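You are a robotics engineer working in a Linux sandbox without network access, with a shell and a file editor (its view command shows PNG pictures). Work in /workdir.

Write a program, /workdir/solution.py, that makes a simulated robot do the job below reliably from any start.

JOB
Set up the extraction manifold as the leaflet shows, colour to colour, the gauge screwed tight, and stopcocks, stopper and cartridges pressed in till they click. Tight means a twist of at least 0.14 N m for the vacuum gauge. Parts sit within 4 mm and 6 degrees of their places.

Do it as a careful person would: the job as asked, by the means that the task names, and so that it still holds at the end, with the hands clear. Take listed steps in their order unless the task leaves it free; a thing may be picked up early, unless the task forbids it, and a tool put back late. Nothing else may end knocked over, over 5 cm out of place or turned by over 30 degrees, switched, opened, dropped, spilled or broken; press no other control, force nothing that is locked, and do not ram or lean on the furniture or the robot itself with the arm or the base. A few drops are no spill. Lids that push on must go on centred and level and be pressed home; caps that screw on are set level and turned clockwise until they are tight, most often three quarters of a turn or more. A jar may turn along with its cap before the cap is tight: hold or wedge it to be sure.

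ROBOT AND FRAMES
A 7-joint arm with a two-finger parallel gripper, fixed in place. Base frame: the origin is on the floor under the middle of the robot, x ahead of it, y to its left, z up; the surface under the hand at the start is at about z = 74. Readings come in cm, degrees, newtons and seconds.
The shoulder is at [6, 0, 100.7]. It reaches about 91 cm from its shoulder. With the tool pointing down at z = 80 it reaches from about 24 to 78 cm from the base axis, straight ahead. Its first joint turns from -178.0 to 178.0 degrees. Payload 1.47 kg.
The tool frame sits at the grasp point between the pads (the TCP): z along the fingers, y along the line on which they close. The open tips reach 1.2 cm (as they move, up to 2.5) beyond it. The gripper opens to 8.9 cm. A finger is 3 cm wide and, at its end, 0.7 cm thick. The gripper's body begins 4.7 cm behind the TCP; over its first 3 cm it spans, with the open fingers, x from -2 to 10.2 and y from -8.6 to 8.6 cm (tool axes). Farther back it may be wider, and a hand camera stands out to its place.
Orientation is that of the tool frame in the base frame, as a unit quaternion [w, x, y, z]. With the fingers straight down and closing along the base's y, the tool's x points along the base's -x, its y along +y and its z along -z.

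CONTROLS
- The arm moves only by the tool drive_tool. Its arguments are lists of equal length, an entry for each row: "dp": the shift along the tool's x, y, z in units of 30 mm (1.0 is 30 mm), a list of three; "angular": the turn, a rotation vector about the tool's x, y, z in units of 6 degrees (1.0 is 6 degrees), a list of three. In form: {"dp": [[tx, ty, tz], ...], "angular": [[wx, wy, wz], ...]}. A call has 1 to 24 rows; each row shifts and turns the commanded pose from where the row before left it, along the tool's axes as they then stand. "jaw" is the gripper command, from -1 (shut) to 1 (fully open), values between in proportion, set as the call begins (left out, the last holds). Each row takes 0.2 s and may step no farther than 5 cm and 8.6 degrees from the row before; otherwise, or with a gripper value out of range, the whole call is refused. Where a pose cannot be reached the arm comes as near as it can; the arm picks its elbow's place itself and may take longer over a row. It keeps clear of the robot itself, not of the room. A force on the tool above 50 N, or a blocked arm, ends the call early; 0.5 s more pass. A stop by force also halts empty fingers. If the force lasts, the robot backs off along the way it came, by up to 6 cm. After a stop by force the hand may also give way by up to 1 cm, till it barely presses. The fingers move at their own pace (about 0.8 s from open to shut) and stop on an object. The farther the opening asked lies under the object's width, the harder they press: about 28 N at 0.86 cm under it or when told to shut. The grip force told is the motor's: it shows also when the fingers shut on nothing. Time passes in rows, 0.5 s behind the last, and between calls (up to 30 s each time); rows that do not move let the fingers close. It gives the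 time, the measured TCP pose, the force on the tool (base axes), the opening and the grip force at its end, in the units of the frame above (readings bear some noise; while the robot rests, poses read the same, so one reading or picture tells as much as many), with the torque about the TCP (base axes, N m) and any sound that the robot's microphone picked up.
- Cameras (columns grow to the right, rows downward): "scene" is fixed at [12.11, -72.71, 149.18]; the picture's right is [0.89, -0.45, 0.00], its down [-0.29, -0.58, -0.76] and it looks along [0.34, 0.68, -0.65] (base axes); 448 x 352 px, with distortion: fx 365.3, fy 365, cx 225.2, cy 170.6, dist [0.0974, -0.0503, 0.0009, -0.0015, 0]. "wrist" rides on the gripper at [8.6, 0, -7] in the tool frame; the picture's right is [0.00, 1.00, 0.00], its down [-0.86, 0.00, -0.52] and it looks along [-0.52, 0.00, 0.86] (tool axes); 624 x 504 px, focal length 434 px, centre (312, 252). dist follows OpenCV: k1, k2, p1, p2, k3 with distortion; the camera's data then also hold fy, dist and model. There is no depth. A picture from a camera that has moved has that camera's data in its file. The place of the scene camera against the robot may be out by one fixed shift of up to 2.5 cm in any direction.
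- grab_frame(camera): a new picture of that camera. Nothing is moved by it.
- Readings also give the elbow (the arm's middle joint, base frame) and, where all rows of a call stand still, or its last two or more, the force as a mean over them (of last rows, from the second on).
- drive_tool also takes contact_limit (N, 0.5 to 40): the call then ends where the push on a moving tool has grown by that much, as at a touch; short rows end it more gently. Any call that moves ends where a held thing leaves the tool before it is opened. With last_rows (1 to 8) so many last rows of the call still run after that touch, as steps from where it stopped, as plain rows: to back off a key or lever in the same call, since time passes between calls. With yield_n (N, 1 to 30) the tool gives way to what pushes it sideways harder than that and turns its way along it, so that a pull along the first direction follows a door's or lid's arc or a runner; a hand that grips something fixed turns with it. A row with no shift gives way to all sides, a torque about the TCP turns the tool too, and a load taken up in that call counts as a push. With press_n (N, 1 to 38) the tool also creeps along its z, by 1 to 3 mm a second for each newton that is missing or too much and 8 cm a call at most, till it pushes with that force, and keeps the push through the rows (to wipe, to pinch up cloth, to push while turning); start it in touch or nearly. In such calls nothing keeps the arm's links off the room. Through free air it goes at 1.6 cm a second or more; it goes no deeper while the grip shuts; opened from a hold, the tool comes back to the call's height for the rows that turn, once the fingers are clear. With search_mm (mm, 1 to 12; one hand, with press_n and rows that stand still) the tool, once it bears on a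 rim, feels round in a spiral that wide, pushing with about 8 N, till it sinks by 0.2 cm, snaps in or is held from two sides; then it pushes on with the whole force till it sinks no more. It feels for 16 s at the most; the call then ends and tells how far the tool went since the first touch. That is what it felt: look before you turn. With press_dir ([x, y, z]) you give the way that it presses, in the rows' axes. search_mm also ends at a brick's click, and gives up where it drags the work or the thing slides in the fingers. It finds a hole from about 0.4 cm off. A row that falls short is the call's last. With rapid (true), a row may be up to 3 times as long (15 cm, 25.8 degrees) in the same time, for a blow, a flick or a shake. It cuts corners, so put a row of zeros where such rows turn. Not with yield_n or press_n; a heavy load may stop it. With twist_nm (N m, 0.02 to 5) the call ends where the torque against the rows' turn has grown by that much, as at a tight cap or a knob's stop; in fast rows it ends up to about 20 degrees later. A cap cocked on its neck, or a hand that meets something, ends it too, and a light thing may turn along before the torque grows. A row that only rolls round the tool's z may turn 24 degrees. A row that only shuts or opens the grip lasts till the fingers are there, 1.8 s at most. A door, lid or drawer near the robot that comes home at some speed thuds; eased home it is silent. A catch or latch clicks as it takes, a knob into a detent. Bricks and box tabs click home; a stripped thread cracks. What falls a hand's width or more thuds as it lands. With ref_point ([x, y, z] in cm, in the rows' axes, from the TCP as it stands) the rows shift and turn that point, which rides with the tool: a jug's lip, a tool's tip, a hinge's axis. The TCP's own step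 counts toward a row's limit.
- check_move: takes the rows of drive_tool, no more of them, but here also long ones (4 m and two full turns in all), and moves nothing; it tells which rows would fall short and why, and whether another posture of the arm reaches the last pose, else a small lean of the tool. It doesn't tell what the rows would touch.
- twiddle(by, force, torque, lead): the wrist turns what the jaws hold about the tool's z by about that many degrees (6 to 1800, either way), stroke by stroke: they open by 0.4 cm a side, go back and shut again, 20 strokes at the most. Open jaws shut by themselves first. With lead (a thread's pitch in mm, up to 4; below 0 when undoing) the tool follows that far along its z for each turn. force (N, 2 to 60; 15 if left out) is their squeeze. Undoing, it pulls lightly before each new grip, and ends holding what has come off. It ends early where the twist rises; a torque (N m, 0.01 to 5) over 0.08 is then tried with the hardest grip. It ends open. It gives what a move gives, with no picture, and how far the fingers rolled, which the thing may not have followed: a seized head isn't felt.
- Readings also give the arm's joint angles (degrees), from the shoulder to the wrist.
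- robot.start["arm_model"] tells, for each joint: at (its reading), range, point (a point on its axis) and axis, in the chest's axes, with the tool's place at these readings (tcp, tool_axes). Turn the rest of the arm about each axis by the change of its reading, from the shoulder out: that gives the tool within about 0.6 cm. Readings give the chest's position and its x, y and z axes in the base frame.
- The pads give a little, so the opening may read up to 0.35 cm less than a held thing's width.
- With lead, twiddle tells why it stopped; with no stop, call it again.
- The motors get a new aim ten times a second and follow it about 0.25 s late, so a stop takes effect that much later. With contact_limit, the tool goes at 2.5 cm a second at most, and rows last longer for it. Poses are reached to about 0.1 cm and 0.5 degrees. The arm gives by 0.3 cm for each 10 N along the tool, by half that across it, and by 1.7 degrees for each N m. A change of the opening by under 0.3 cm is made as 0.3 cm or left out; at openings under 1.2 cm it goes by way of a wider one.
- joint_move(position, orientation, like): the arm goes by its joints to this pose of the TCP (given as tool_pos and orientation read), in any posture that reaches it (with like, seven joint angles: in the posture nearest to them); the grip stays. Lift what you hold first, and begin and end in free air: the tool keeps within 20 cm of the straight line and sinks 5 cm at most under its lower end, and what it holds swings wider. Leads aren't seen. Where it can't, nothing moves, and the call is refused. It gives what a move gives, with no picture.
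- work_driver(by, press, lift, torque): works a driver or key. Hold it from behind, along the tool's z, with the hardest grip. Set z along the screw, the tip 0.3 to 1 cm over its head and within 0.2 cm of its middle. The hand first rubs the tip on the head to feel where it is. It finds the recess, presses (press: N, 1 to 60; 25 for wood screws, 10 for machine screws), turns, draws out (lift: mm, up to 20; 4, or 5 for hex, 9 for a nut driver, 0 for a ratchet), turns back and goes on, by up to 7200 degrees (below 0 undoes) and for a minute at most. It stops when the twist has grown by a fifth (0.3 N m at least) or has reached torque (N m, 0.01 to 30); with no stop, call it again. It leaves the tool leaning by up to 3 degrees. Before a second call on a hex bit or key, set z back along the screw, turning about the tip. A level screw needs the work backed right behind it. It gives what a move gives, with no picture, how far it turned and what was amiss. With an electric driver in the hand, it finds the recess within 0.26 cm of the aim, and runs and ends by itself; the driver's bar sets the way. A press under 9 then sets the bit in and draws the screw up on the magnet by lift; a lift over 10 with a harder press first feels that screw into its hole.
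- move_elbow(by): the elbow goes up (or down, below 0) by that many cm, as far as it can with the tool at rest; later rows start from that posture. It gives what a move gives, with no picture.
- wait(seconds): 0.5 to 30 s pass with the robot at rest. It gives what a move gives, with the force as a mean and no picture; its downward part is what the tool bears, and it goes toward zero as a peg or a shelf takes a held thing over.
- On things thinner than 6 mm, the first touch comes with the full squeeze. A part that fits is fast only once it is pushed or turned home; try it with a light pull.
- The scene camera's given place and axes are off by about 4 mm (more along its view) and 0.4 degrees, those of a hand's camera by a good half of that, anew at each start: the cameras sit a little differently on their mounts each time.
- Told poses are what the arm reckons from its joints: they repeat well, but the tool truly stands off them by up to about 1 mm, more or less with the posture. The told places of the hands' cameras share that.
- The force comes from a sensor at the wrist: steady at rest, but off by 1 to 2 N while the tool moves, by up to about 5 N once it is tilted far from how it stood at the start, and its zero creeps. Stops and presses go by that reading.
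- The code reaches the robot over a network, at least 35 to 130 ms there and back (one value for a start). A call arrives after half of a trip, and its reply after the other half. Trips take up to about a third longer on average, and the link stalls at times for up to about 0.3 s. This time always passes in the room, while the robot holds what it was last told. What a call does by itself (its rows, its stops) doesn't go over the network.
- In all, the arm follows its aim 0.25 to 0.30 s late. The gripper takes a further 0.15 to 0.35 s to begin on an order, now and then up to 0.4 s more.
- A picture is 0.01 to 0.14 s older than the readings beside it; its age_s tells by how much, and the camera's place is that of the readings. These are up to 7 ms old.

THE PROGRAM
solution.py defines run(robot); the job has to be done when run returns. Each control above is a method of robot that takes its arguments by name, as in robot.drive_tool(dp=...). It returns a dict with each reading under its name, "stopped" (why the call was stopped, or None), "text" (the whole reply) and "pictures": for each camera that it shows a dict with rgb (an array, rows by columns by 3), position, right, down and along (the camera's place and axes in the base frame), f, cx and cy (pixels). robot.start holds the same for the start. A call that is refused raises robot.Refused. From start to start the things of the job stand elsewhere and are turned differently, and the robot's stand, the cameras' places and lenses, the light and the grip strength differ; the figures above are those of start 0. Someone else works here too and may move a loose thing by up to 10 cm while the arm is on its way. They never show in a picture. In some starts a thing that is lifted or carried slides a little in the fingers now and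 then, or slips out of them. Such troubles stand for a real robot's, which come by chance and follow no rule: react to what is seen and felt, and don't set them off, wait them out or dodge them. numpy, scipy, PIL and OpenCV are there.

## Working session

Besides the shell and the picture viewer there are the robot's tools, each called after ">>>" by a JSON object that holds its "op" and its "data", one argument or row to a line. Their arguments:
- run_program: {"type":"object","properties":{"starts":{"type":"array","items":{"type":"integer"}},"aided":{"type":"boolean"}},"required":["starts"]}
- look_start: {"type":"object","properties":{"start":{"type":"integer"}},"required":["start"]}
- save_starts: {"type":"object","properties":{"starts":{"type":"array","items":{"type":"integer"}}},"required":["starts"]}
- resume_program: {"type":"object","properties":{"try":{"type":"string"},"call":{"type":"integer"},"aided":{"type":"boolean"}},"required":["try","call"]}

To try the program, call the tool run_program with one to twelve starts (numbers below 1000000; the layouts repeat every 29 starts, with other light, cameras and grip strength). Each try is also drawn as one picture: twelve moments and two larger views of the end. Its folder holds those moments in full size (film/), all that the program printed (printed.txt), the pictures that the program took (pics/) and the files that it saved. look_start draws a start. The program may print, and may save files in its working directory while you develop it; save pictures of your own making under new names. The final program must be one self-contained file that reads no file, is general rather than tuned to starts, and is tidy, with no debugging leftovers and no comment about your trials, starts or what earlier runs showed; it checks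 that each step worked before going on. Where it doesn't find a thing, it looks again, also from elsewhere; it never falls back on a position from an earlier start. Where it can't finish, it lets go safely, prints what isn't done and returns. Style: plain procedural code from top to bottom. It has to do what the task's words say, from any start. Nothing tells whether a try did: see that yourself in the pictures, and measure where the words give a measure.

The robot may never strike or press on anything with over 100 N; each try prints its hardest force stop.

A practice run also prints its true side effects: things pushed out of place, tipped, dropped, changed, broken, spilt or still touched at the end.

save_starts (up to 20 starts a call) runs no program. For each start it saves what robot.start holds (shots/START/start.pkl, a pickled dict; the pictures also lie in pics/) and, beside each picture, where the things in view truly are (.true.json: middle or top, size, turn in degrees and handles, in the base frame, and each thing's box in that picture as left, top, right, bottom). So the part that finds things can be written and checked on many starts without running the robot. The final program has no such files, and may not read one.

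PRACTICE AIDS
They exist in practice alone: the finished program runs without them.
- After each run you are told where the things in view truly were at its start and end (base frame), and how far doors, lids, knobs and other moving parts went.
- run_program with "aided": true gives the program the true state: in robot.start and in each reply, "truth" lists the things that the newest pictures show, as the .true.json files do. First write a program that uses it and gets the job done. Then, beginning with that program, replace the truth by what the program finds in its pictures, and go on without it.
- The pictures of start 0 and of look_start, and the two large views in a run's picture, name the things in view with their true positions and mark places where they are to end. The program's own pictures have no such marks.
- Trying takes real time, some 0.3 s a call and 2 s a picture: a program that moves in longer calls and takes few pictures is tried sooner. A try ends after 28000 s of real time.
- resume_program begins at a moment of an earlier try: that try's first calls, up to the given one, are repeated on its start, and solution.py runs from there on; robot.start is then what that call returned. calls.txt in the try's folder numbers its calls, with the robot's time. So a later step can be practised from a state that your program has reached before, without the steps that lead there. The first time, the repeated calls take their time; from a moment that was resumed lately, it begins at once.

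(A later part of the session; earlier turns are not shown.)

```bash
cd /workdir; cat src/c_vision.py
```

```text
# ---------------------------------------------------------------- pictures

def told_camera(picture):
    return frame(np.array([picture["right"], picture["down"], picture["along"]]).T, picture["position"])


def fingertip(gap):
    """How far the fingers reach beyond the grasp point at this opening."""
    return np.interp(gap, [2.4, 4.0, 6.0, 7.5, 8.9], [2.5, 2.42, 2.15, 1.8, 1.2])


def make_view(picture):
    """A wrist picture with its white balanced, where it was taken, and what the hand hides in it."""
    rgb = picture["rgb"].astype(np.float32)
    lens = np.array([[picture["f"], 0, picture["cx"] - 0.5], [0, picture["f"], picture["cy"] - 0.5], [0, 0, 1]])
    if picture.get("dist") is not None:
        rgb = cv2.undistort(rgb, lens, np.array(picture["dist"], float))
    sample = rgb[::6, ::6].reshape(-1, 3)
    plain = sample[(np.ptp(sample, axis=1) < 0.3 * sample.max(1)) & (sample.min(1) > 40) & (sample.max(1) < 245)]
    if len(plain) > 100:
        rgb /= np.median(plain / plain.mean(1, keepdims=True), axis=0).astype(np.float32)
    tool, rotation = tool_pose(), told_camera(picture)[:3, :3]
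    lever = rotation @ STATE["mount"][:3, :3].T @ STATE["mount"][:3, 3]
    view = dict(rgb=rgb, lens=lens, tool=tool, told=frame(rotation, tool[:3, 3] + lever))
    gap = STATE["reading"]["finger_gap"]
    inner, tip = gap / 2 - 0.2, fingertip(gap)
    hulls = [apply(tool, corners((-1.8, 1.8, side * inner, side * (inner + thick), tip - 5.5, end)))
             for side in (-1, 1) for thick, end in ((1.2, tip + 0.3), (1.9, tip - 0.6), (4.0, tip - 3.0))]
    if STATE["held"]:
        hulls += [apply(tool @ STATE["grip"], corners(box)) for box in BOXES[kind_of(STATE["held"])]]
    view["fingers"] = stack([(tool, (-1.6, 1.6, side * (gap / 2 + 0.1), side * (gap / 2 + 1.3), tip - 6, tip))
                             for side in (-1, 1)])
    view["hidden"] = np.uint8(np.any([shadow(view, points) for points in hulls], axis=0))
    return view


def camera_of(view):
    return view["told"] @ STATE["correction"]


def project(view, points):
    seen = apply(inverse(camera_of(view)), points) @ view["lens"].T
    return (seen[..., :2] / np.maximum(seen[..., 2:], 0.5)).astype(np.float32)


def shadow(view, points):
    """The pixels that the hull of these points covers."""
    hull = cv2.convexHull(np.int32(8 * project(view, points)))
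    return cv2.fillConvexPoly(np.zeros(view["rgb"].shape[:2], np.uint8), hull, 1, shift=3) > 0


def at_height(view, pixel, z):
    """The point at this height that a pixel shows, or None."""
    camera = camera_of(view)
    ray = unit(camera[:3, :3] @ np.linalg.solve(view["lens"], [*pixel, 1.0]))
    return camera[:3, 3] + ray * (z - camera[2, 3]) / ray[2] if ray[2] < -0.4 else None


def layers_of(view):
    """Maps of each colour, brightness, plain ground, dark and white spots; blank where the hand is."""
    if "layers" not in view:
        rgb = cv2.GaussianBlur(view["rgb"], (0, 0), 0.6)
        hue, saturation, _ = cv2.split(cv2.cvtColor(rgb, cv2.COLOR_RGB2HSV))
        vivid = np.clip((saturation - 0.22) / 0.12, 0, 1) * np.clip((np.ptp(rgb, axis=2) - 8) / 6, 0, 1)
        layers = {colour: vivid * np.clip((26 - np.abs(wrap(hue - angle))) / 8, 0, 1)
                  for colour, angle in HUES.items()}
        light = np.log(rgb.mean(2) + 4)
        scale = view["lens"][0, 0] / max(camera_of(view)[2, 3] - TABLE - 2, 12)
        small, large = (np.ones((int(size * scale) | 1,) * 2, np.uint8) for size in (2.4, 5.0))
        coarse = cv2.medianBlur(np.uint8(45 * light[::4, ::4]), int(2 * scale) | 1)
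        usual = cv2.resize(coarse, light.shape[::-1]).astype(np.float32) / 45
        layers.update(light=light, vivid=vivid, pale=np.clip((light - usual - 0.15) / 0.15, -1, 1 - 2 * vivid),
                      plain=np.clip((0.4 - np.abs(light - usual)) / 0.15, 0, 1) * (1 - vivid),
                      dark=cv2.morphologyEx(light, cv2.MORPH_BLACKHAT, small) / 0.9,
                      white=cv2.morphologyEx(light, cv2.MORPH_TOPHAT, large) / 0.8 * (1 - vivid))
        view["layers"] = {key: np.where(view["hidden"] * (key != "vivid"), np.nan, layer).astype(np.float32)
                          for key, layer in layers.items()}
    return view["layers"]


def read(view, layer, points):
    pixels = project(view, points)
    return cv2.remap(layers_of(view)[layer], pixels[..., 0], pixels[..., 1], cv2.INTER_LINEAR, borderValue=np.nan)


# ---------------------------------------------------------------- finding things

def blobs(view, layer, smallest, largest, z):
    """The middles of a layer's blobs that, at this height, have an area in this range."""
    camera, found = camera_of(view), []
    for threshold in (0.5, 0.85):
        _, _, stats, centres = cv2.connectedComponentsWithStats(np.uint8(layers_of(view)[layer] > threshold))
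        for area, centre in zip(stats[1:, 4], centres[1:]):
            point = at_height(view, centre, z) if area > 5 else None
            if point is not None and all(np.linalg.norm(point - other) > 0.3 for other in found):
                depth = (point - camera[:3, 3]) @ camera[:3, 2]
                if smallest < area * (depth / view["lens"][0, 0]) ** 2 < largest:
                    found.append(point)
    return found


def match(views, tests, anchor, floor, guesses):
    """How well the views show a template on this floor, 0 to 1, for each guess (x, y, heading) of its anchor."""
    least, total = np.ones(len(guesses)), np.zeros(len(guesses))
    for layer, points, *rest in tests:
        alive = least > 0.15
        if not alive.any():
            break
        spin, origin = np.exp(1j * np.radians(guesses[alive, 2:])), guesses[alive, :1] + 1j * guesses[alive, 1:2]

        def values(points):
            flat = origin + spin * (points[:, 0] - anchor[0] + 1j * (points[:, 1] - anchor[1]))
            world = np.stack([flat.real, flat.imag, np.broadcast_to(floor + points[:, 2], flat.shape)], -1)
            return np.hstack([read(view, layer, world) for view in views])

        passed = values(points)
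        if layer == "light":
            passed = np.clip(1 + (passed - values(rest[0]) - np.log(rest[1])) / abs(0.5 * np.log(rest[1])), 0, 1)
        elif rest:
            passed = 1 - passed
        share = np.nansum(passed, 1) / np.maximum(np.isfinite(passed).sum(1), 0.9 * len(points))
        least[alive] = np.minimum(least[alive], share)
        total[alive] += share
    return 0.75 * least + 0.25 * total / len(tests)


def best_match(views, tests, anchor, point, leeway, headings):
    """The template's best score and frame with its anchor near this point."""
    steps, floor = np.linspace(-1, 1, 5), point[2] - anchor[2]
    guesses = spots(point[0] + leeway * steps, point[1] + leeway * steps, headings)
    spread = np.array([leeway / 2, leeway / 2, headings[1] - headings[0]])
    for _ in range(3):
        scores = match(views, tests, anchor, floor, guesses)
        best = guesses[scores.argmax()]
        if scores.max() < 0.25:
            break
        near = (scores > scores.max() - 0.02) & (np.abs(guesses - best) <= 2 * spread).all(1)
        best = guesses[near].mean(0)
        guesses, spread = best + spots(steps, steps, steps) * spread, spread / 2
    return scores.max(), level((best[0], best[1], floor), best[2]) @ shift((-anchor[0], -anchor[1], 0))


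def find(views, name, near=None, floor=TABLE, least=0.55):
    """The likeliest poses of a thing in the views, best first. What is known as another thing is left out."""
    others, found = opaque(name, *riders_of(name), *bases_of(name)), []
    for (layer, smallest, largest, anchor, leeway), tests, own in templates(name):
        doubtful = lying(own) and floor > TABLE or kind_of(name) == "tube"    # its pale ends may not show
        tests = tests[:2] if doubtful else tests
        points = np.vstack([test[1] for test in tests])
        step = np.clip(25 / np.linalg.norm((points - anchor)[:, :2], axis=1).max(), 2, 10)
        for view in views:
            for point in blobs(view, layer, smallest, largest, floor + anchor[2]):
                if near is not None and np.linalg.norm((point - near)[:2]) > MOVED + np.hypot(*anchor[:2]):
                    continue
                eye = camera_of(view)[:3, 3]
                if doubtful and floor != max(floors(point)):
                    continue
                if not in_sight(others, eye, [point + 1.3 * unit(point - eye) * (name == "gauge")]).all():
                    continue
                score, pose = best_match([view], tests, anchor, point, leeway, np.arange(0, 360, step))
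                if score < least:
                    continue
                scores, point = [score], apply(pose, anchor)
                for other in views:
                    if (other is not view and np.isfinite(read(other, "light", apply(pose, points)[None])).all()
                            and in_sight(others, camera_of(other)[:3, 3], [point]).all()):
                        scores.append(best_match([other], tests, anchor, point, 0.3,
                                                 heading(pose[:3, 0]) + step * np.arange(-1, 2))[0])
                if np.mean(scores) > least:
                    found += [((sum(scores) + 0.5) / (len(scores) + 1) + 0.2 * score, turned(pose, anchor, spin) @ own)
                              for spin in (0, 180)[:1 + doubtful]]
    STATE["found"] = found  #DBG
    poses = []
    for _, pose in sorted(found, key=lambda one: -one[0]):
        if all(apart(pose, better) > 1.5 for better in poses):
            poses.append(pose)
    return poses[:3]


def find_leaflet(views):
    """The leaflet stands behind the tank; its lower edge is a long white line on the table."""
    along = np.linspace(-20, 20, 15)
    tests = [("light", spots(along, 0.5, 0.9), spots(along, -1.2, 0), 1.3),
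             ("light", spots([-20, -19, 19, 20], 0.6, 1.0), spots([-22.5, -23.5, 22.5, 23.5], 0, 0), 1.3)]
    tank = THINGS["tank"]
    tries = [best_match(views, tests, (0, 0, 0), apply(tank, (x, y, 0)), 2.0,
                        heading(tank[:3, 0]) + np.arange(-24, 25, 3))
             for x in range(-15, 16, 5) for y in range(10, 41, 5)]
    score, pose = max(tries, key=lambda one: one[0])
    return [pose] if score > 0.55 else []


# ---------------------------------------------------------------- measuring things

def outline(form, sizes, eye):
    """Points on a form's edges as seen from the eye, the way the edge runs there, and the way out."""
    spokes = circle(0, 0, 1, 24)
    around = np.cross(Z, spokes)
    if form == "ring":
        shown = slice(None, None, 1 if sizes[0] > 0.6 else 2) if unit(eye)[2] > 0.25 else slice(0)
        return sizes[0] * spokes[shown], around[shown], spokes[shown]
    if form == "plate":
        length, width = sizes
        long = spots(np.arange(1 - length, length - 0.9, 0.5), [-width, width], 0)
        short = spots([-length, length], np.arange(1 - width, width - 0.9, 0.5), 0)
        outward = np.r_[np.sign(long * Y), np.sign(short * X)]
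        return np.r_[long, short], np.cross(Z, outward), outward
    low, high, radius = sizes
    graze = radius / max(np.hypot(*eye[:2]), radius)
    facing = spokes @ way(heading(eye)) - graze
    sides = np.array([way(heading(eye) + side * np.degrees(np.arccos(graze))) for side in (-1, 1)])
    heights = np.linspace(low + 0.08 + 0.2 * (form == "pin"), high - 0.08, max(3, int((high - low) / 0.25)))
    pieces = [(radius * sides + Z * z, np.array([Z, Z]), sides) for z in heights]
    ends = {"sides": [], "pin": [(low, -1, 0.12)]}.get(form, [(low, -1, radius), (high, 1, radius)])
    for z, up, rim in ends:
        shown = facing < -0.2 if form != "sleeve" and (eye[2] - z) * up > 0 else facing > 0.2
        shown &= (rim > 0.3) | (np.abs(facing) > 0.7) & (np.arange(24) % (1 if form == "pin" else 2) == 0)
        pieces.append((rim * spokes[shown] + Z * z, around[shown], up * Z + spokes[shown] * (form != "sleeve")))
    return [np.concatenate(column) for column in zip(*pieces)]


def behind_body(points, eye, low, radius):
    """Which points a part's own round body hides from the eye, all in the part's frame."""
    rays = points[:, None] + unit(eye - points)[:, None] * np.arange(0.1, 3, 0.15)[:, None]
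    return ((np.hypot(rays[..., 0], rays[..., 1]) < radius - 0.04) & (rays[..., 2] > low) & (rays[..., 2] < 0)).any(1)


def trace(view, name, shape, pose, reach):
    """Look across each edge: its points, their normals in the picture, how far off and how sharp it is."""
    eye, pieces = camera_of(view)[:3, 3], []
    for form, place, sizes, weights in shape:
        here = pose @ place
        points, runs, outward = outline(form, sizes, apply(inverse(here), eye))
        pieces.append([apply(here, points + 0.05 * step) for step in (0, runs, outward)]
                      + [np.tile(weights, (len(points), 1)), np.full(len(points), 5.0 if form == "plate" else 1.0)])
    points, ahead, outside, weights, stretch = [np.concatenate(column) for column in zip(*pieces)]
    if len(points) == 0:
        return points, np.zeros((0, 2)), np.zeros(0), np.zeros(0)
    pixels = project(view, points)
    runs = unit(project(view, ahead) - pixels)
    normals = runs[:, ::-1] * [1, -1]
    normals *= np.sign(np.sum(normals * (project(view, outside) - pixels), 1, keepdims=True))
    steps = np.arange(-reach - 3, reach + 3.1, 0.5)
    across = pixels[:, None] + steps[:, None] * normals[:, None]
    profile = 0
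    for along in np.linspace(-1, 1, 5):
        grid = (across + (along * stretch[:, None] * runs)[:, None]).astype(np.float32)
        profile += cv2.remap(view["rgb"], grid[..., 0], grid[..., 1], cv2.INTER_LINEAR,
                             borderMode=cv2.BORDER_REPLICATE) / 5
    fall = -2 * gaussian_filter1d(np.einsum("nsc,nc->ns", profile, weights), 1.6, order=1)
    rows = np.arange(len(points))
    peak = 5 + (fall / (1 + (steps / (1.5 * reach)) ** 2))[:, 5:-5].argmax(1)
    before, top, after = fall[rows, peak - 1], fall[rows, peak], fall[rows, peak + 1]
    offset = steps[peak] + np.clip(0.25 * (before - after) / np.minimum(before - 2 * top + after, -1e-6), -1, 1)
    sharp = np.clip((top * np.sqrt(stretch) - 1.2) / 3, 0, 1) * (np.abs(steps[peak]) <= reach)
    grid = across[:, [len(steps) // 2 - 4, len(steps) // 2 + 4]].astype(np.float32)
    shown = ~cv2.remap(view["hidden"] * np.uint8(name != STATE["held"]), grid[..., 0], grid[..., 1],
                       cv2.INTER_NEAREST, borderValue=1).any(1)
    shown &= in_sight(view["fingers"] if name == STATE["held"] else opaque(name, *["brass"] * (name == "tank")),
                      eye, points)
    if kind_of(name) in PARTS:
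        radius, body, _ = PARTS[kind_of(name)]
        shown &= ~behind_body(apply(inverse(pose), points), apply(inverse(pose), eye), -body, radius)
    return points[shown], normals[shown], offset[shown], sharp[shown]


def fit(views, name, prior, axes, spread, reaches=(8, 5, 3, 2, 2), calibrate=False):
    """Move a thing till its edges lie on those in the views; gives its pose and the share that then fits.

    spread tells how far off the prior may be: along the three axes, then in turns about them.
    To calibrate, the camera's correction is fitted as well.
    """
    spread = np.r_[spread[:3], np.radians(spread[3:]), [0.4] * 3, np.radians([0.4] * 3)]
    shape = edges(name)
    count, change, pose, share = 12 if calibrate else 6, np.zeros(12), prior, 0.0
    for reach in reaches:
        slopes, offsets, sharps = [], [], []
        for view in views:
            points, normals, offset, sharp = trace(view, name, shape, pose, reach)
            camera = camera_of(view)
            seen = apply(inverse(camera), points)
            pull = np.c_[normals, -np.sum(normals * seen[:, :2], 1) / seen[:, 2]] * view["lens"][0, 0] / seen[:, 2:]
            world = pull @ camera[:3, :3].T
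            slopes.append(np.c_[world @ axes, np.cross(points - pose[:3, 3], world) @ axes,
                                -pull, -np.cross(seen, pull)][:, :count])
            offsets.append(offset)
            sharps.append(sharp)
        slope, offset, sharp = np.vstack(slopes), np.concatenate(offsets), np.concatenate(sharps)
        if len(offset) < 10:
            return prior, 0.0
        stiffness, step = np.diag(spread[:count] ** -2.0), np.zeros(count)
        for tolerance in np.geomspace(reach, max(0.6, reach / 4), 6):
            weight = sharp / (1 + ((offset - slope @ step) / tolerance) ** 2) ** 2
            step = np.linalg.solve(slope.T * weight @ slope + stiffness,
                                   slope.T * weight @ offset - stiffness @ change[:count])
        share = np.mean(sharp * (np.abs(offset - slope @ step) < 1.0))
        change[:count] += step
        pose = frame(cv2.Rodrigues(axes @ change[3:6])[0] @ prior[:3, :3], prior[:3, 3] + axes @ change[:3])
        if calibrate:
            STATE["correction"] = frame(cv2.Rodrigues(change[9:])[0], change[6:9])
    return pose, share


def handle_score(view, name, pose):
    """How much white a stopcock's knob, hub and handle cover in the view, less what else they cover."""
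    def rod(place, low, high, radius):
        return shadow(view, apply(pose @ place, np.r_[circle(0, low, radius, 16), circle(0, high, radius, 16)]))

    layers, across = layers_of(view), shift(-1.95 * Z) @ turn(Y, 90)
    body, knob = rod(np.eye(4), -3.0, 0, 0.6), rod(across, -0.8, -0.5, 0.34)
    handle = rod(across, 0.5, 0.95, 0.34) | rod(shift(1.08 * X), -2.55, -0.9, 0.15)
    front, back = (handle, knob) if apply(inverse(pose), camera_of(view)[:3, 3])[0] > 0 else (knob, handle)
    return np.nansum(1 - 2 * layers["vivid"][front & body]) + np.nansum(layers["pale"][(front | back) & ~body])


def handle_side(views, name, pose):
    """A stopcock's pose, spun about its axis so that its handle is where the views show it."""
    return max((pose @ turn(Z, spin) for spin in range(0, 360, 10)),
               key=lambda guess: sum(handle_score(view, name, guess) for view in views))


def freedoms(tool, name, pose):
    """The axes along and about which a thing may be off this pose, by how much, and other poses it may have."""
    kind, held = kind_of(name), name == STATE["held"]
    if held and kind in PARTS:
        aside, along = unit(np.cross(tool[:3, 1], pose[:3, 2])), pose[:3, 2]
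        tilts = (1, 0.5) if abs(tool[:3, 2] @ along) > 0.95 else (4, 2)
        return (np.array([aside, np.cross(along, aside), along]).T, (0.06, 0.05, 0.4, *tilts, 15),
                [pose @ shift(Z * slid) for slid in (-0.3, 0.3, -0.6)])
    if held:
        return tool[:3, :3], (0.5, 0.2, 0.5, 2, 8, 2), [shift(-Z * slid) @ pose for slid in (0.4, 0.8)]
    if kind in PARTS and lying(pose):
        return (site(pose)[:3, :3], (0.5, 0.5, 0.06, 15, 0.2, 10),
                [pose @ shift(Z * along) for along in (-0.4, 0.4)]
                + [turned(pose, (0, 0, -PARTS[kind][1] / 2), angle) for angle in (-14, 14)])
    return (np.eye(3), (0.5, 0.5, 0.08, 0.3, 0.3, 15 if kind in PARTS else 3),
            [turned(pose, GAUGE_PORT, side * angle) for angle in range(2, 32, 2) for side in (-1, 1)
             if kind == "tank"])


def refit(views, name, pose):
    """Fit a thing from this pose and from others round it; if that is poor, let it lean as well."""
    held = name == STATE["held"]
    pose = pose if held else at_rest(name, pose)
    axes, spread, others = freedoms(views[0]["tool"], name, pose)
    fitted, share = pose, 0.0
    for prior in [pose] + others:
        fitted, share = max((fitted, share), fit(views, name, prior, axes, spread), key=lambda one: one[1])
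        if share > 0.75:
            break
    if kind_of(name) == "stopcock" and not held and ON.get(name) != "lid":
        fitted, share = fit(views, name, at_rest(name, handle_side(views, name, fitted)), axes, spread, (4, 3, 2, 2))
    if 0.2 < share < 0.65 and name not in ON:
        leaning, more = fit(views, name, fitted, axes, np.maximum(spread, (0.3, 0.3, 0.4, 6, 6, 0)))
        if more > share + 0.15:
            note(f"leaning {share:.2f}")  #DBG
            fitted, share = leaning, more
    note(f"measure {name} {share:.2f} d{((fitted - pose)[:3, 3] @ axes).round(2)} r{(pose[:3, :3] @ turn_between(pose, fitted) @ axes).round(1)} at {fitted[:3, 3].round(2)}")  #DBG
    return fitted, share


def measure(views, name, guesses=(), least=0.45):
    """Make a thing's pose exact from its edges; tells whether enough of them were found."""
    fitted, share = max((refit(views, name, pose) for pose in guesses or [THINGS[name]]), key=lambda one: one[1])
    least -= 0.2 * (name == STATE["held"])    # it is dim between the fingers
    if share > least:
        move_to(name, fitted)
        if name == STATE["held"]:
            STATE["grip"] = inverse(views[0]["tool"]) @ fitted
    return share > least


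# ---------------------------------------------------------------- clearance

def stack(boxes):
    """Boxes, each with its pose, as arrays of rotations, middles and half sizes."""
    boxes = [(pose, np.reshape(box, (3, 2))) for pose, box in boxes]
    return (np.reshape([pose[:3, :3] for pose, _ in boxes], (-1, 3, 3)),
            np.reshape([apply(pose, box.mean(1)) for pose, box in boxes], (-1, 1, 3)),
            np.reshape([np.ptp(box, axis=1) / 2 for _, box in boxes], (-1, 1, 3)))


def distances(boxes, points):
    """Each point's distance from the nearest box, below zero inside it."""
    rotations, middles, halves = boxes
    beyond = np.abs((points - middles) @ rotations) - halves
    return (np.linalg.norm(np.maximum(beyond, 0), axis=2) + np.minimum(beyond.max(2), 0)).min(0, initial=99)


def in_sight(boxes, eye, points):
    """Which points no box hides from the eye."""
    rotations, middles, halves = boxes
    start, rays = (eye - middles) @ rotations, (np.asarray(points) - eye) @ rotations + 1e-9
    faces = np.array([(-halves - start) / rays, (halves - start) / rays])
    entry, leave = faces.min(0).max(2), faces.max(0).min(2)
    return ~((entry < leave) & (entry < 0.997) & (leave > 0)).any(0)


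def hand_points(gap):
    """Points all over the hand in the tool frame, each with the room that it needs."""
    tip, half = fingertip(gap), gap / 2
    fingers = np.vstack([spots(np.linspace(-1.6, 1.6, 5), [half, half + 0.7], tip - np.array([0, 0.8, 1.8, 3])),
                         spots([-0.8, 0, 0.8], half + 1.3, tip - np.array([0.9, 1.8, 3]))])
    knuckle = 5.0 + 0.36 * gap
    body = np.vstack([spots([-1.4, 1.4], [half + 0.4, half + 2.0], tip - 4.2),
                      spots([-1.4, 1.4], (half + 2.0 + knuckle) / 2, tip - 5.8),
                      spots([-1.6, 1.6], knuckle, [-5.2, -7.5]),
                      spots([-2.0, 0.6, 3.2], [1.2, 3.0, 4.8], [-5.2, -7.6, -10, -12.5, -15]),
                      spots(-5.1, 1.2, [-8.8, -11.6]), spots([5.5, 8.2, 10.5], 1.0, [-6.9, -9.5])])
    points = np.r_[fingers, body]
    room = np.r_[np.full(len(fingers), 0.15), np.full(len(body), 1.0)]
    return np.r_[points, points * (1, -1, 1)], np.r_[room, room]


def arm_points(joints):
    """Balls that cover the wrist and the forearm: their middles and radii."""
    tool, points, axes = forward(joints)
    forearm = unit(points[3] - points[5])
    balls = [(apply(tool, (0, 0, z)), 5.0) for z in (-17, -21, -25, -28)]
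    balls += [(points[5] + forearm * back + axes[5] * side, 5.2) for back in (0, 6, 12) for side in (-4.5, 0, 4.5)]
    balls += [(points[5] + forearm * back, 7.5) for back in (18, 24, 30)]
    return [np.array(column) for column in zip(*balls)]


def load_points(name):
    """Points all over a thing's boxes, in its own frame."""
    return np.vstack([spots(*[np.linspace(low, high, 2 + int((high - low) / 2.5))
                              for low, high in np.reshape(box, (3, 2))]) for box in BOXES[kind_of(name)]])


def surroundings(*leave_out):
    return stack([(pose, box) for name, pose in THINGS.items() if name not in (*leave_out, STATE["held"])
                  for box in BOXES[kind_of(name)]])


def opaque(*leave_out):
    return surroundings("tank", "table's end", *leave_out)


def room_for(boxes, points, needs=0.0, low=False):
    """The room left round these points. For work low down, the table counts only where they meet it."""
    over_table = np.min(points[:, 2] - TABLE + 0.2 - needs)
    return min(np.min(distances(boxes, points) - needs), over_table * (20 if low else 1))


def clearance(boxes, pose, gap, load=None, joints=None, low=False):
    """The room left round hand, arm and load with the tool at this pose; -9 if it cannot go there."""
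    points, needs = hand_points(gap)
    room = room_for(boxes, apply(pose, points), needs, low)
    if load is not None:
        room = min(room, room_for(boxes, apply(pose, load)))
    if joints is None and room > -1:
        joints = posture(pose)
    return -9.0 if joints is None else min(room, room_for(boxes, *arm_points(joints)))
```

```bash
cd /workdir; cat src/d_motion.py src/e_looking.py
```

```text
# ---------------------------------------------------------------- moving

OPEN = 3.0    # with this much room all round, the arm may swing by its joints
WIDE = 8.88   # the jaws' full opening
STILL = [[0.0, 0.0, 0.0]]


def note(text):  #DBG
    STATE.setdefault("log", []).append(f"{STATE.get('calls', 0)} t{STATE['reading']['t']:.0f} {text}")  #DBG
    if "robot" in STATE: open("log.txt", "a").write(STATE["log"][-1] + "\n")  #DBG
  #DBG
  #DBG
def order(control, **arguments):
    """Give the robot an order, listen for a click, and notice if the load has slipped out."""
    try:
        reply = STATE["reading"] = getattr(STATE["robot"], control)(**arguments)
    except STATE["robot"].Refused as refusal:
        raise ValueError(f"a move was refused: {refusal}") from None
    STATE["calls"] = STATE.get("calls", 0) + 1  #DBG
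    if reply.get("stopped") or reply.get("heard"): note(f"{control}: {str(reply.get('stopped'))[:60]} heard {reply.get('heard')} F{reply['ft_force']} at {reply['tool_pos']}")  #DBG
    STATE["clicked"] |= "snap" in str(reply.get("heard"))
    name = STATE["held"]
    if name:
        THINGS[name] = tool_pose() @ STATE["grip"]
        if reply["finger_gap"] < 0.4 * STATE["width"] or "left the tool" in str(reply["stopped"]):
            STATE["held"] = None
            mark_fallen(name, True)
            raise RuntimeError(f"the {name} slipped out of the fingers")
    return reply


def set_jaws(gap):
    if abs(gap - STATE["reading"]["finger_gap"]) > 0.25:
        order("drive_tool", dp=STILL, angular=STILL, jaw=float(np.clip(2 * gap / WIDE - 1, -1, 1)))


def follow(poses, **options):
    """Drive the tool through these poses, one for each row; tells whether it got to the end."""
    for first in range(0, len(poses), 24):
        chain = [tool_pose()] + poses[first:first + 24]
        steps = [inverse(a) @ b for a, b in zip(chain, chain[1:])]
        if order("drive_tool", dp=[(step[:3, 3] / 3).tolist() for step in steps],
                 angular=[(turn_between(np.eye(4), step) / 6).tolist() for step in steps], **options)["stopped"]:
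            return False
    return True


def line(start, end, step):
    spin = turn_between(start, end)
    count = int(max(apart(start, end) / step, np.linalg.norm(spin) / 5)) + 1
    return [shift((end - start)[:3, 3] * share) @ start @ turn(spin, share)
            for share in np.arange(1, count + 1) / count]


def glide(goal, step=1.5, **options):
    return follow(line(tool_pose(), goal, step), **options)


def settle(goal, point=(0, 0, 2)):
    """Go to a pose nearby and correct it till this point of the tool is truly there."""
    for _ in range(3):
        if not glide(goal, 0.5, contact_limit=6):
            return False
        if np.linalg.norm(apply(tool_pose(), point) - apply(goal, point)) < 0.05:
            break
    return True


def room_at(boxes, pose, joints=None):
    """The room left round the hand as it is now, and round what it holds."""
    load = apply(STATE["grip"], load_points(STATE["held"])) if STATE["held"] else None
    return clearance(boxes, pose, STATE["reading"]["finger_gap"], load, joints)


def way_out(boxes, pose):
    """The nearest pose in the open to which a straight line leads from here, or the roomiest such."""
    first = room_at(boxes, pose)
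    inward, back = -way(bearing(pose[:3, 3])[0]), -pose[:3, 2]
    ends = [(min(first, OPEN), 0, pose)]
    for cost, direction in enumerate([Z, Z + back, back, Z + inward, Z + 3 * inward] * int(first < OPEN)):
        for length in range(1, 25):
            end = shift(unit(direction) * length) @ pose
            room = room_at(boxes, end)
            if room < min(first, 0.3) - 0.3 or room == -9 and length > 2:
                break
            ends.append((min(room, OPEN), -length - 2 * cost, end))
            if room >= OPEN:
                break
    return max(ends, key=lambda end: end[:2])[2]


def raised(pose, height):
    """The pose higher up, and as much nearer the robot as the arm needs; or None."""
    inward = -way(bearing(pose[:3, 3])[0])
    options = (shift(Z * height + inward * nearer) @ pose for nearer in (0, 3, 6, 10, 15, 20, -5))
    return next((option for option in options if posture(option) is not None), None)


def swing(start, end):
    """The postures on the way from one to the other, a few degrees apart."""
    return np.linspace(start, end, 2 + int(np.degrees(np.abs(end - start).max()) / 3))[1:]


def plan_swings(boxes, goal):
    """Postures that lead clear of everything from the present one to the goal, or None."""
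    here, start, end = tool_pose(), joint_angles(), posture(goal)
    needed = min(OPEN - 1, room_at(boxes, here, start) - 0.3, room_at(boxes, goal, end) - 0.3)
    hubs = [shift(ARM["points"][0] * (1, 1, 0) + way(angle) * 45 + Z * 112) @ hand(angle)
            for angle in (bearing(here[:3, 3])[0], bearing(goal[:3, 3])[0])]
    routes = [[]]
    for extra in (2, 6, 12, 20):
        top = max(here[2, 3], goal[2, 3]) + extra
        over = [raised(pose, top - pose[2, 3]) for pose in (here, goal)]
        routes += [over[:1], over[1:], over]
    for route in routes + [[over[0], *hubs, over[1]], hubs]:
        stops = [None if pose is None else posture(pose) for pose in route] + [end]
        if all(stop is not None for stop in stops) and all(
                room_at(boxes, forward(joints)[0], joints) > needed
                for a, b in zip([start] + stops, stops) for joints in swing(a, b)):
            return list(zip(route + [goal], stops))
    return None


def travel(goal):
    """Go out into the open, swing over, and come in to the goal along a straight line."""
    boxes = surroundings()
    if room_at(boxes, goal) < -0.5:
        raise RuntimeError("there is no room for the hand")
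    near = apart(tool_pose(), goal) < 16 and np.linalg.norm(turn_between(tool_pose(), goal)) < 20
    needed = min(1.0, room_at(boxes, tool_pose(), joint_angles()) - 0.2, room_at(boxes, goal) - 0.2)
    if not (near and all(room_at(boxes, pose) > needed for pose in line(tool_pose(), goal, 1.5))):
        out = way_out(boxes, tool_pose())
        if apart(out, tool_pose()) > 0.5 and not glide(out, contact_limit=12):
            raise RuntimeError("the hand met something on its way out")
        swings = plan_swings(boxes, way_out(boxes, goal))
        if swings is None:
            raise RuntimeError("there is no clear way for the arm")
        for pose, joints in swings:
            try:
                arrived = not order("joint_move", position=pose[:3, 3].tolist(), orientation=quaternion(pose),
                                    like=np.degrees(joints).tolist())["stopped"]
            except ValueError as error:
                note(f"refused {str(error)[:150]}")  #DBG
                path = [forward(step)[0] for step in swing(joint_angles(), joints)[:-1]] + [pose]
                arrived = follow([part for a, b in zip([tool_pose()] + path, path) for part in line(a, b, 3)])
            if not arrived:
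                raise RuntimeError("the arm was stopped on its way")
    guard = {"contact_limit": 8} if room_at(boxes, goal) < OPEN else {}
    if apart(tool_pose(), goal) > 0.3 and not glide(goal, **guard):
        raise RuntimeError("the hand met something on its way in")


# ---------------------------------------------------------------- looking

SURVEYED = ["lid", "rack", "tank", "leaflet", "cartridge stand", "tube stand", "stopcock stand",
            *[f"{colour} {kind}" for kind in ("cartridge", "stopcock") for colour in HUES],
            "gauge", "gauge stand", "stopper"]


def look():
    order("wait", seconds=0.5)
    picture = STATE["robot"].grab_frame(camera="wrist")["pictures"]["wrist"]
    STATE["calls"] += 1  #DBG
    pickle.dump(dict(picture={k: v for k, v in picture.items() if k != "rgb"}, things=THINGS, on=ON, done=DONE, reading={k: v for k, v in STATE["reading"].items() if k not in ("pictures", "truth", "text")}, state={k: v for k, v in STATE.items() if k not in ("robot", "reading", "log", "found")}), open(f"v{STATE['calls']:04d}.pkl", "wb"))  #DBG
    return make_view(picture)


def viewpoint(point, distance, orientation, above):
    """The tool pose that shows a point this many degrees above the middle of the picture."""
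    camera = orientation @ STATE["mount"]
    sight = camera[:3, :3] @ [0, -np.sin(np.radians(above)), np.cos(np.radians(above))]
    return shift(point - distance * sight - camera[:3, 3]) @ orientation


def look_at(name, point, distance, tilts=(0, 15, -15, 30), turns=(0, 45, -45, 90, -90)):
    """A view of a point of this thing from above, as near to the first choices as there is room for."""
    boxes, blinds = surroundings(), surroundings(name, *riders_of(name), *bases_of(name))
    if STATE["held"]:
        poses = [viewpoint(point, distance + more, turn(Z, spin) @ frame(tool_pose()[:3, :3]), 24)
                 for more in (0, 5, 10, 15) for spin in (0, 30, -30, 60, -60, 90, -90, 135, -135, 180)]
    else:
        poses = [viewpoint(point, distance + more, hand(bearing(point)[0] + spin, 25 + tilt), 6)
                 for more in (0, 4, 8, 14) for tilt in tilts for spin in turns]
    for margin in (1.0, -9.0):
        for pose in poses:
            sight = np.linspace(point + 2 * Z, (pose @ STATE["mount"])[:3, 3], 30)
            if distances(blinds, sight).min() > margin and room_at(boxes, pose) > 1.5 and (
                    STATE["held"] or clearance(boxes, pose, WIDE) > 1.5):
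                travel(pose)
                if not STATE["held"]:
                    set_jaws(WIDE)
                return look()
    raise RuntimeError(f"there is no place from which to see the {name}")


def overview(angle, outer):
    """A view from high up over the table's outer or inner half at this bearing."""
    orientation = hand(angle, 45 if outer else 20)
    eye = ARM["points"][0] * (1, 1, 0) + way(angle) * (55 if outer else 50) + Z * (TABLE + 41)
    travel(shift(eye - apply(orientation, STATE["mount"][:3, 3])) @ orientation)
    if not STATE["held"]:
        set_jaws(WIDE)
    return look()


def survey(offset):
    """Views of the whole table; the tank, which stands in its middle, tells how far it goes each way."""
    views = [overview(angle + offset, outer) for outer, angle in
             ((0, 46), (0, 23), (0, 0), (1, 0), (1, 23), (1, 46))]
    tanks = [THINGS["tank"]] if "tank" in THINGS else find(views, "tank")
    facing = heading(tanks[0][:3, 1]) if tanks else 23.0
    left = [angle + offset for angle in (69, 92) if angle + offset < min(facing + 72, 97)]
    right = [angle + offset for angle in (-23, -46, -69) if angle + offset > facing - 66]
    stations = ([(1, angle) for angle in left] + [(0, angle) for angle in left[::-1] + right]
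                + [(1, angle) for angle in right[::-1] if angle > facing - 52])
    return views + [overview(angle, outer) for outer, angle in stations]


def sightings(views, name, anywhere=False, least=0.55):
    """Where the views may show a thing. One that is part of a stack is found by the stack's plainest member."""
    if name == "leaflet":
        return find_leaflet(views) if "tank" in THINGS else []
    if name not in THINGS:
        return find(views, name)
    root = ([name] + bases_of(name))[-1]
    mark = next((one for one in ("lid", "rack", "gauge") if root == "tank" and one in DONE), root)
    old, poses = THINGS[mark], []
    heights = [TABLE if mark == root else old[2, 3] - PARTS["gauge"][2] * (mark == "gauge")]
    if mark == root and kind_of(mark) in PARTS and (anywhere or old[2, 3] > TABLE + 2):
        heights = floors()
    for floor in heights:
        for pose in find(views, mark, None if anywhere else middle(mark), floor, least):
            if mark in ("gauge", "gauge stand") and not lying(pose):
                pose = level(pose[:3, 3], heading(old[:3, 0]))
            elif mark in HOLES and pose[:3, 0] @ old[:3, 0] < 0:
                pose = pose @ turn(Z, 180)
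            poses.append(pose @ inverse(old) @ THINGS[name])
    return poses


def notice(views, known):
    """Measure what lies close to a thing. Someone may have moved others: note those now plainly elsewhere."""
    around = apply(THINGS[known], load_points(known))
    for name in SURVEYED:
        if name in THINGS and name not in (known, "leaflet", "tank", STATE["held"], *ON):
            moved = [pose for pose in sightings(views, name, least=0.8)[:1] if apart(pose, THINGS[name]) > 1.5]
            close = distances(stack([(THINGS[name], BOXES[kind_of(name)][0])]), around).min() < 2.5
            if (moved or close) and not measure(views, name, least=0.6) and moved and measure(views, name, moved, 0.65):
                print(f"The {name} has been moved.")


def inspect(name):
    """Take a close look at a thing and measure it; tells whether it was there."""
    kind = kind_of(name)
    if kind in ("tank", "brass"):
        point, distance = ((3, 0, 11), 29) if kind == "tank" else (GAUGE_PORT, 20)
        views = [look_at(name, apply(THINGS[name], point), distance)]
    elif kind in PARTS and kind != "gauge" and name in ON:
        views = [look_at(name, THINGS[name][:3, 3] - 2 * Z, 20, (30, -25, 15, 40))]
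    else:
        views = [look_at(name, middle(name), 22 if kind in PARTS else 28)]
    found = name in ON and measure(views, name) or measure(views, name, sightings(views, name) + [THINGS[name]])
    notice(views, name)
    return found


def locate(name):
    """Make a thing's pose exact. Where it has gone, look farther and farther afield."""
    if inspect(name):
        return
    if name in ON and name != "brass":
        locate(ON[name])
        if inspect(name):
            return
        mark_fallen(name, False)
    root = ([name] + bases_of(name))[-1]
    for offset in (None, 11, -5):
        note(f"searching {name} {offset}")  #DBG
        views = [look_at(name, middle(name), 34)] if offset is None else survey(offset)
        for pose in sightings(views, name, anywhere=True):
            move_to(root, pose @ inverse(THINGS[name]) @ THINGS[root])
            if inspect(name):
                return
    raise RuntimeError(f"the {name} is not to be found")


def take_stock():
    """Find everything on the table, and the free places between the things."""
    for offset in (0, 11, -5):
        views = survey(offset)
        for name in [name for name in SURVEYED if name not in THINGS]:
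            for pose in sightings(views, name)[:1]:
                THINGS[name] = pose
                if name == "tank":
                    THINGS["brass"], ON["brass"] = pose, "tank"
        missing = [name for name in SURVEYED if name not in (*THINGS, "leaflet", "gauge stand", "cartridge stand")]
        if not missing:
            break
    else:
        raise RuntimeError("not found: " + ", ".join(missing))
    if "gauge stand" in THINGS:
        THINGS["gauge stand"] = level(THINGS["gauge stand"][:3, 3], heading(THINGS["stopcock stand"][:3, 0]))
    points = np.vstack([apply(THINGS[name], corners(BOXES[kind_of(name)][0])) for name in THINGS])
    THINGS["table's end"] = THINGS["tank"] @ shift(X * (apply(inverse(THINGS["tank"]), points)[:, 0].max() + 12))
    hull = cv2.convexHull(np.float32(points[:, :2]))
    grid = spots(np.arange(-30, 80, 3.0), np.arange(-70, 80, 3.0), TABLE)
    STATE["spots"] = np.array([spot for spot in grid if 34 < bearing(spot)[1] < 66
                               and cv2.pointPolygonTest(hull, spot[:2].tolist(), True) > 4])


def calibrate():
    """Work out how the camera truly sits on the hand, from several views of one row of holes."""
    name = "stopcock stand"
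    for _ in range(3):
        STATE["correction"] = np.eye(4)
        locate(name)
        views = [look_at(name, middle(name), 22, (tilt, tilt / 2, 0), (spin, 0.7 * spin, 0.4 * spin))
                 for spin, tilt in ((0, -25), (70, -15), (110, 15), (0, 25), (-70, -15), (-110, 15))]
        pose, share = fit(views, name, level(THINGS[name][:3, 3] * (1, 1, 0) + Z * TABLE, heading(THINGS[name][:3, 0])),
                          np.eye(3), (1, 1, 0.1, 0.3, 0.3, 3), (16, 12, 8, 5, 3, 2, 2), calibrate=True)
        note(f"calibrate {share:.2f} {pose[:3, 3].round(2)} {STATE['correction'][:3, 3].round(2)}")  #DBG
        if share > 0.75:
            move_to(name, pose)
            return
    raise RuntimeError("the camera could not be calibrated")


def read_tubes():
    """Tell from the coloured bands which tube stands in which hole."""
    stand, places = "tube stand", HOLES["tube stand"][0]
    for tilts in ((30, 40, 20), (-25, -15), (20, 10)):
        locate(stand)
        point = THINGS[stand][:3, 3] + 8 * Z
        across = wrap(2 * (heading(THINGS[stand][:3, 1]) - bearing(point)[0])) / 2
        view = look_at(stand, point, 26, tilts, (across, across / 2, 0))
        bands = apply(THINGS[stand], spots(places, 0, (7.8, 8.4, 9.0)))
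        bands += 0.8 * unit((camera_of(view)[:3, 3] - bands) * (1, 1, 0))
        shown = {colour: np.nan_to_num(read(view, colour, bands.reshape(5, 3, 3))).mean(1) for colour in HUES}
        colours = max(itertools.permutations(HUES), key=lambda row: sum(shown[row[i]][i] for i in range(5)))
        note(f"tubes {colours} {[round(float(shown[c][i]), 2) for i, c in enumerate(colours)]}")  #DBG
        if all(shown[colour][i] > 0.5 for i, colour in enumerate(colours)):
            for colour, x in zip(colours, places):
                THINGS[f"{colour} tube"], ON[f"{colour} tube"] = THINGS[stand] @ shift((x, 0, 10.5)), stand
            return
    raise RuntimeError("the tubes' colours could not be read")
```

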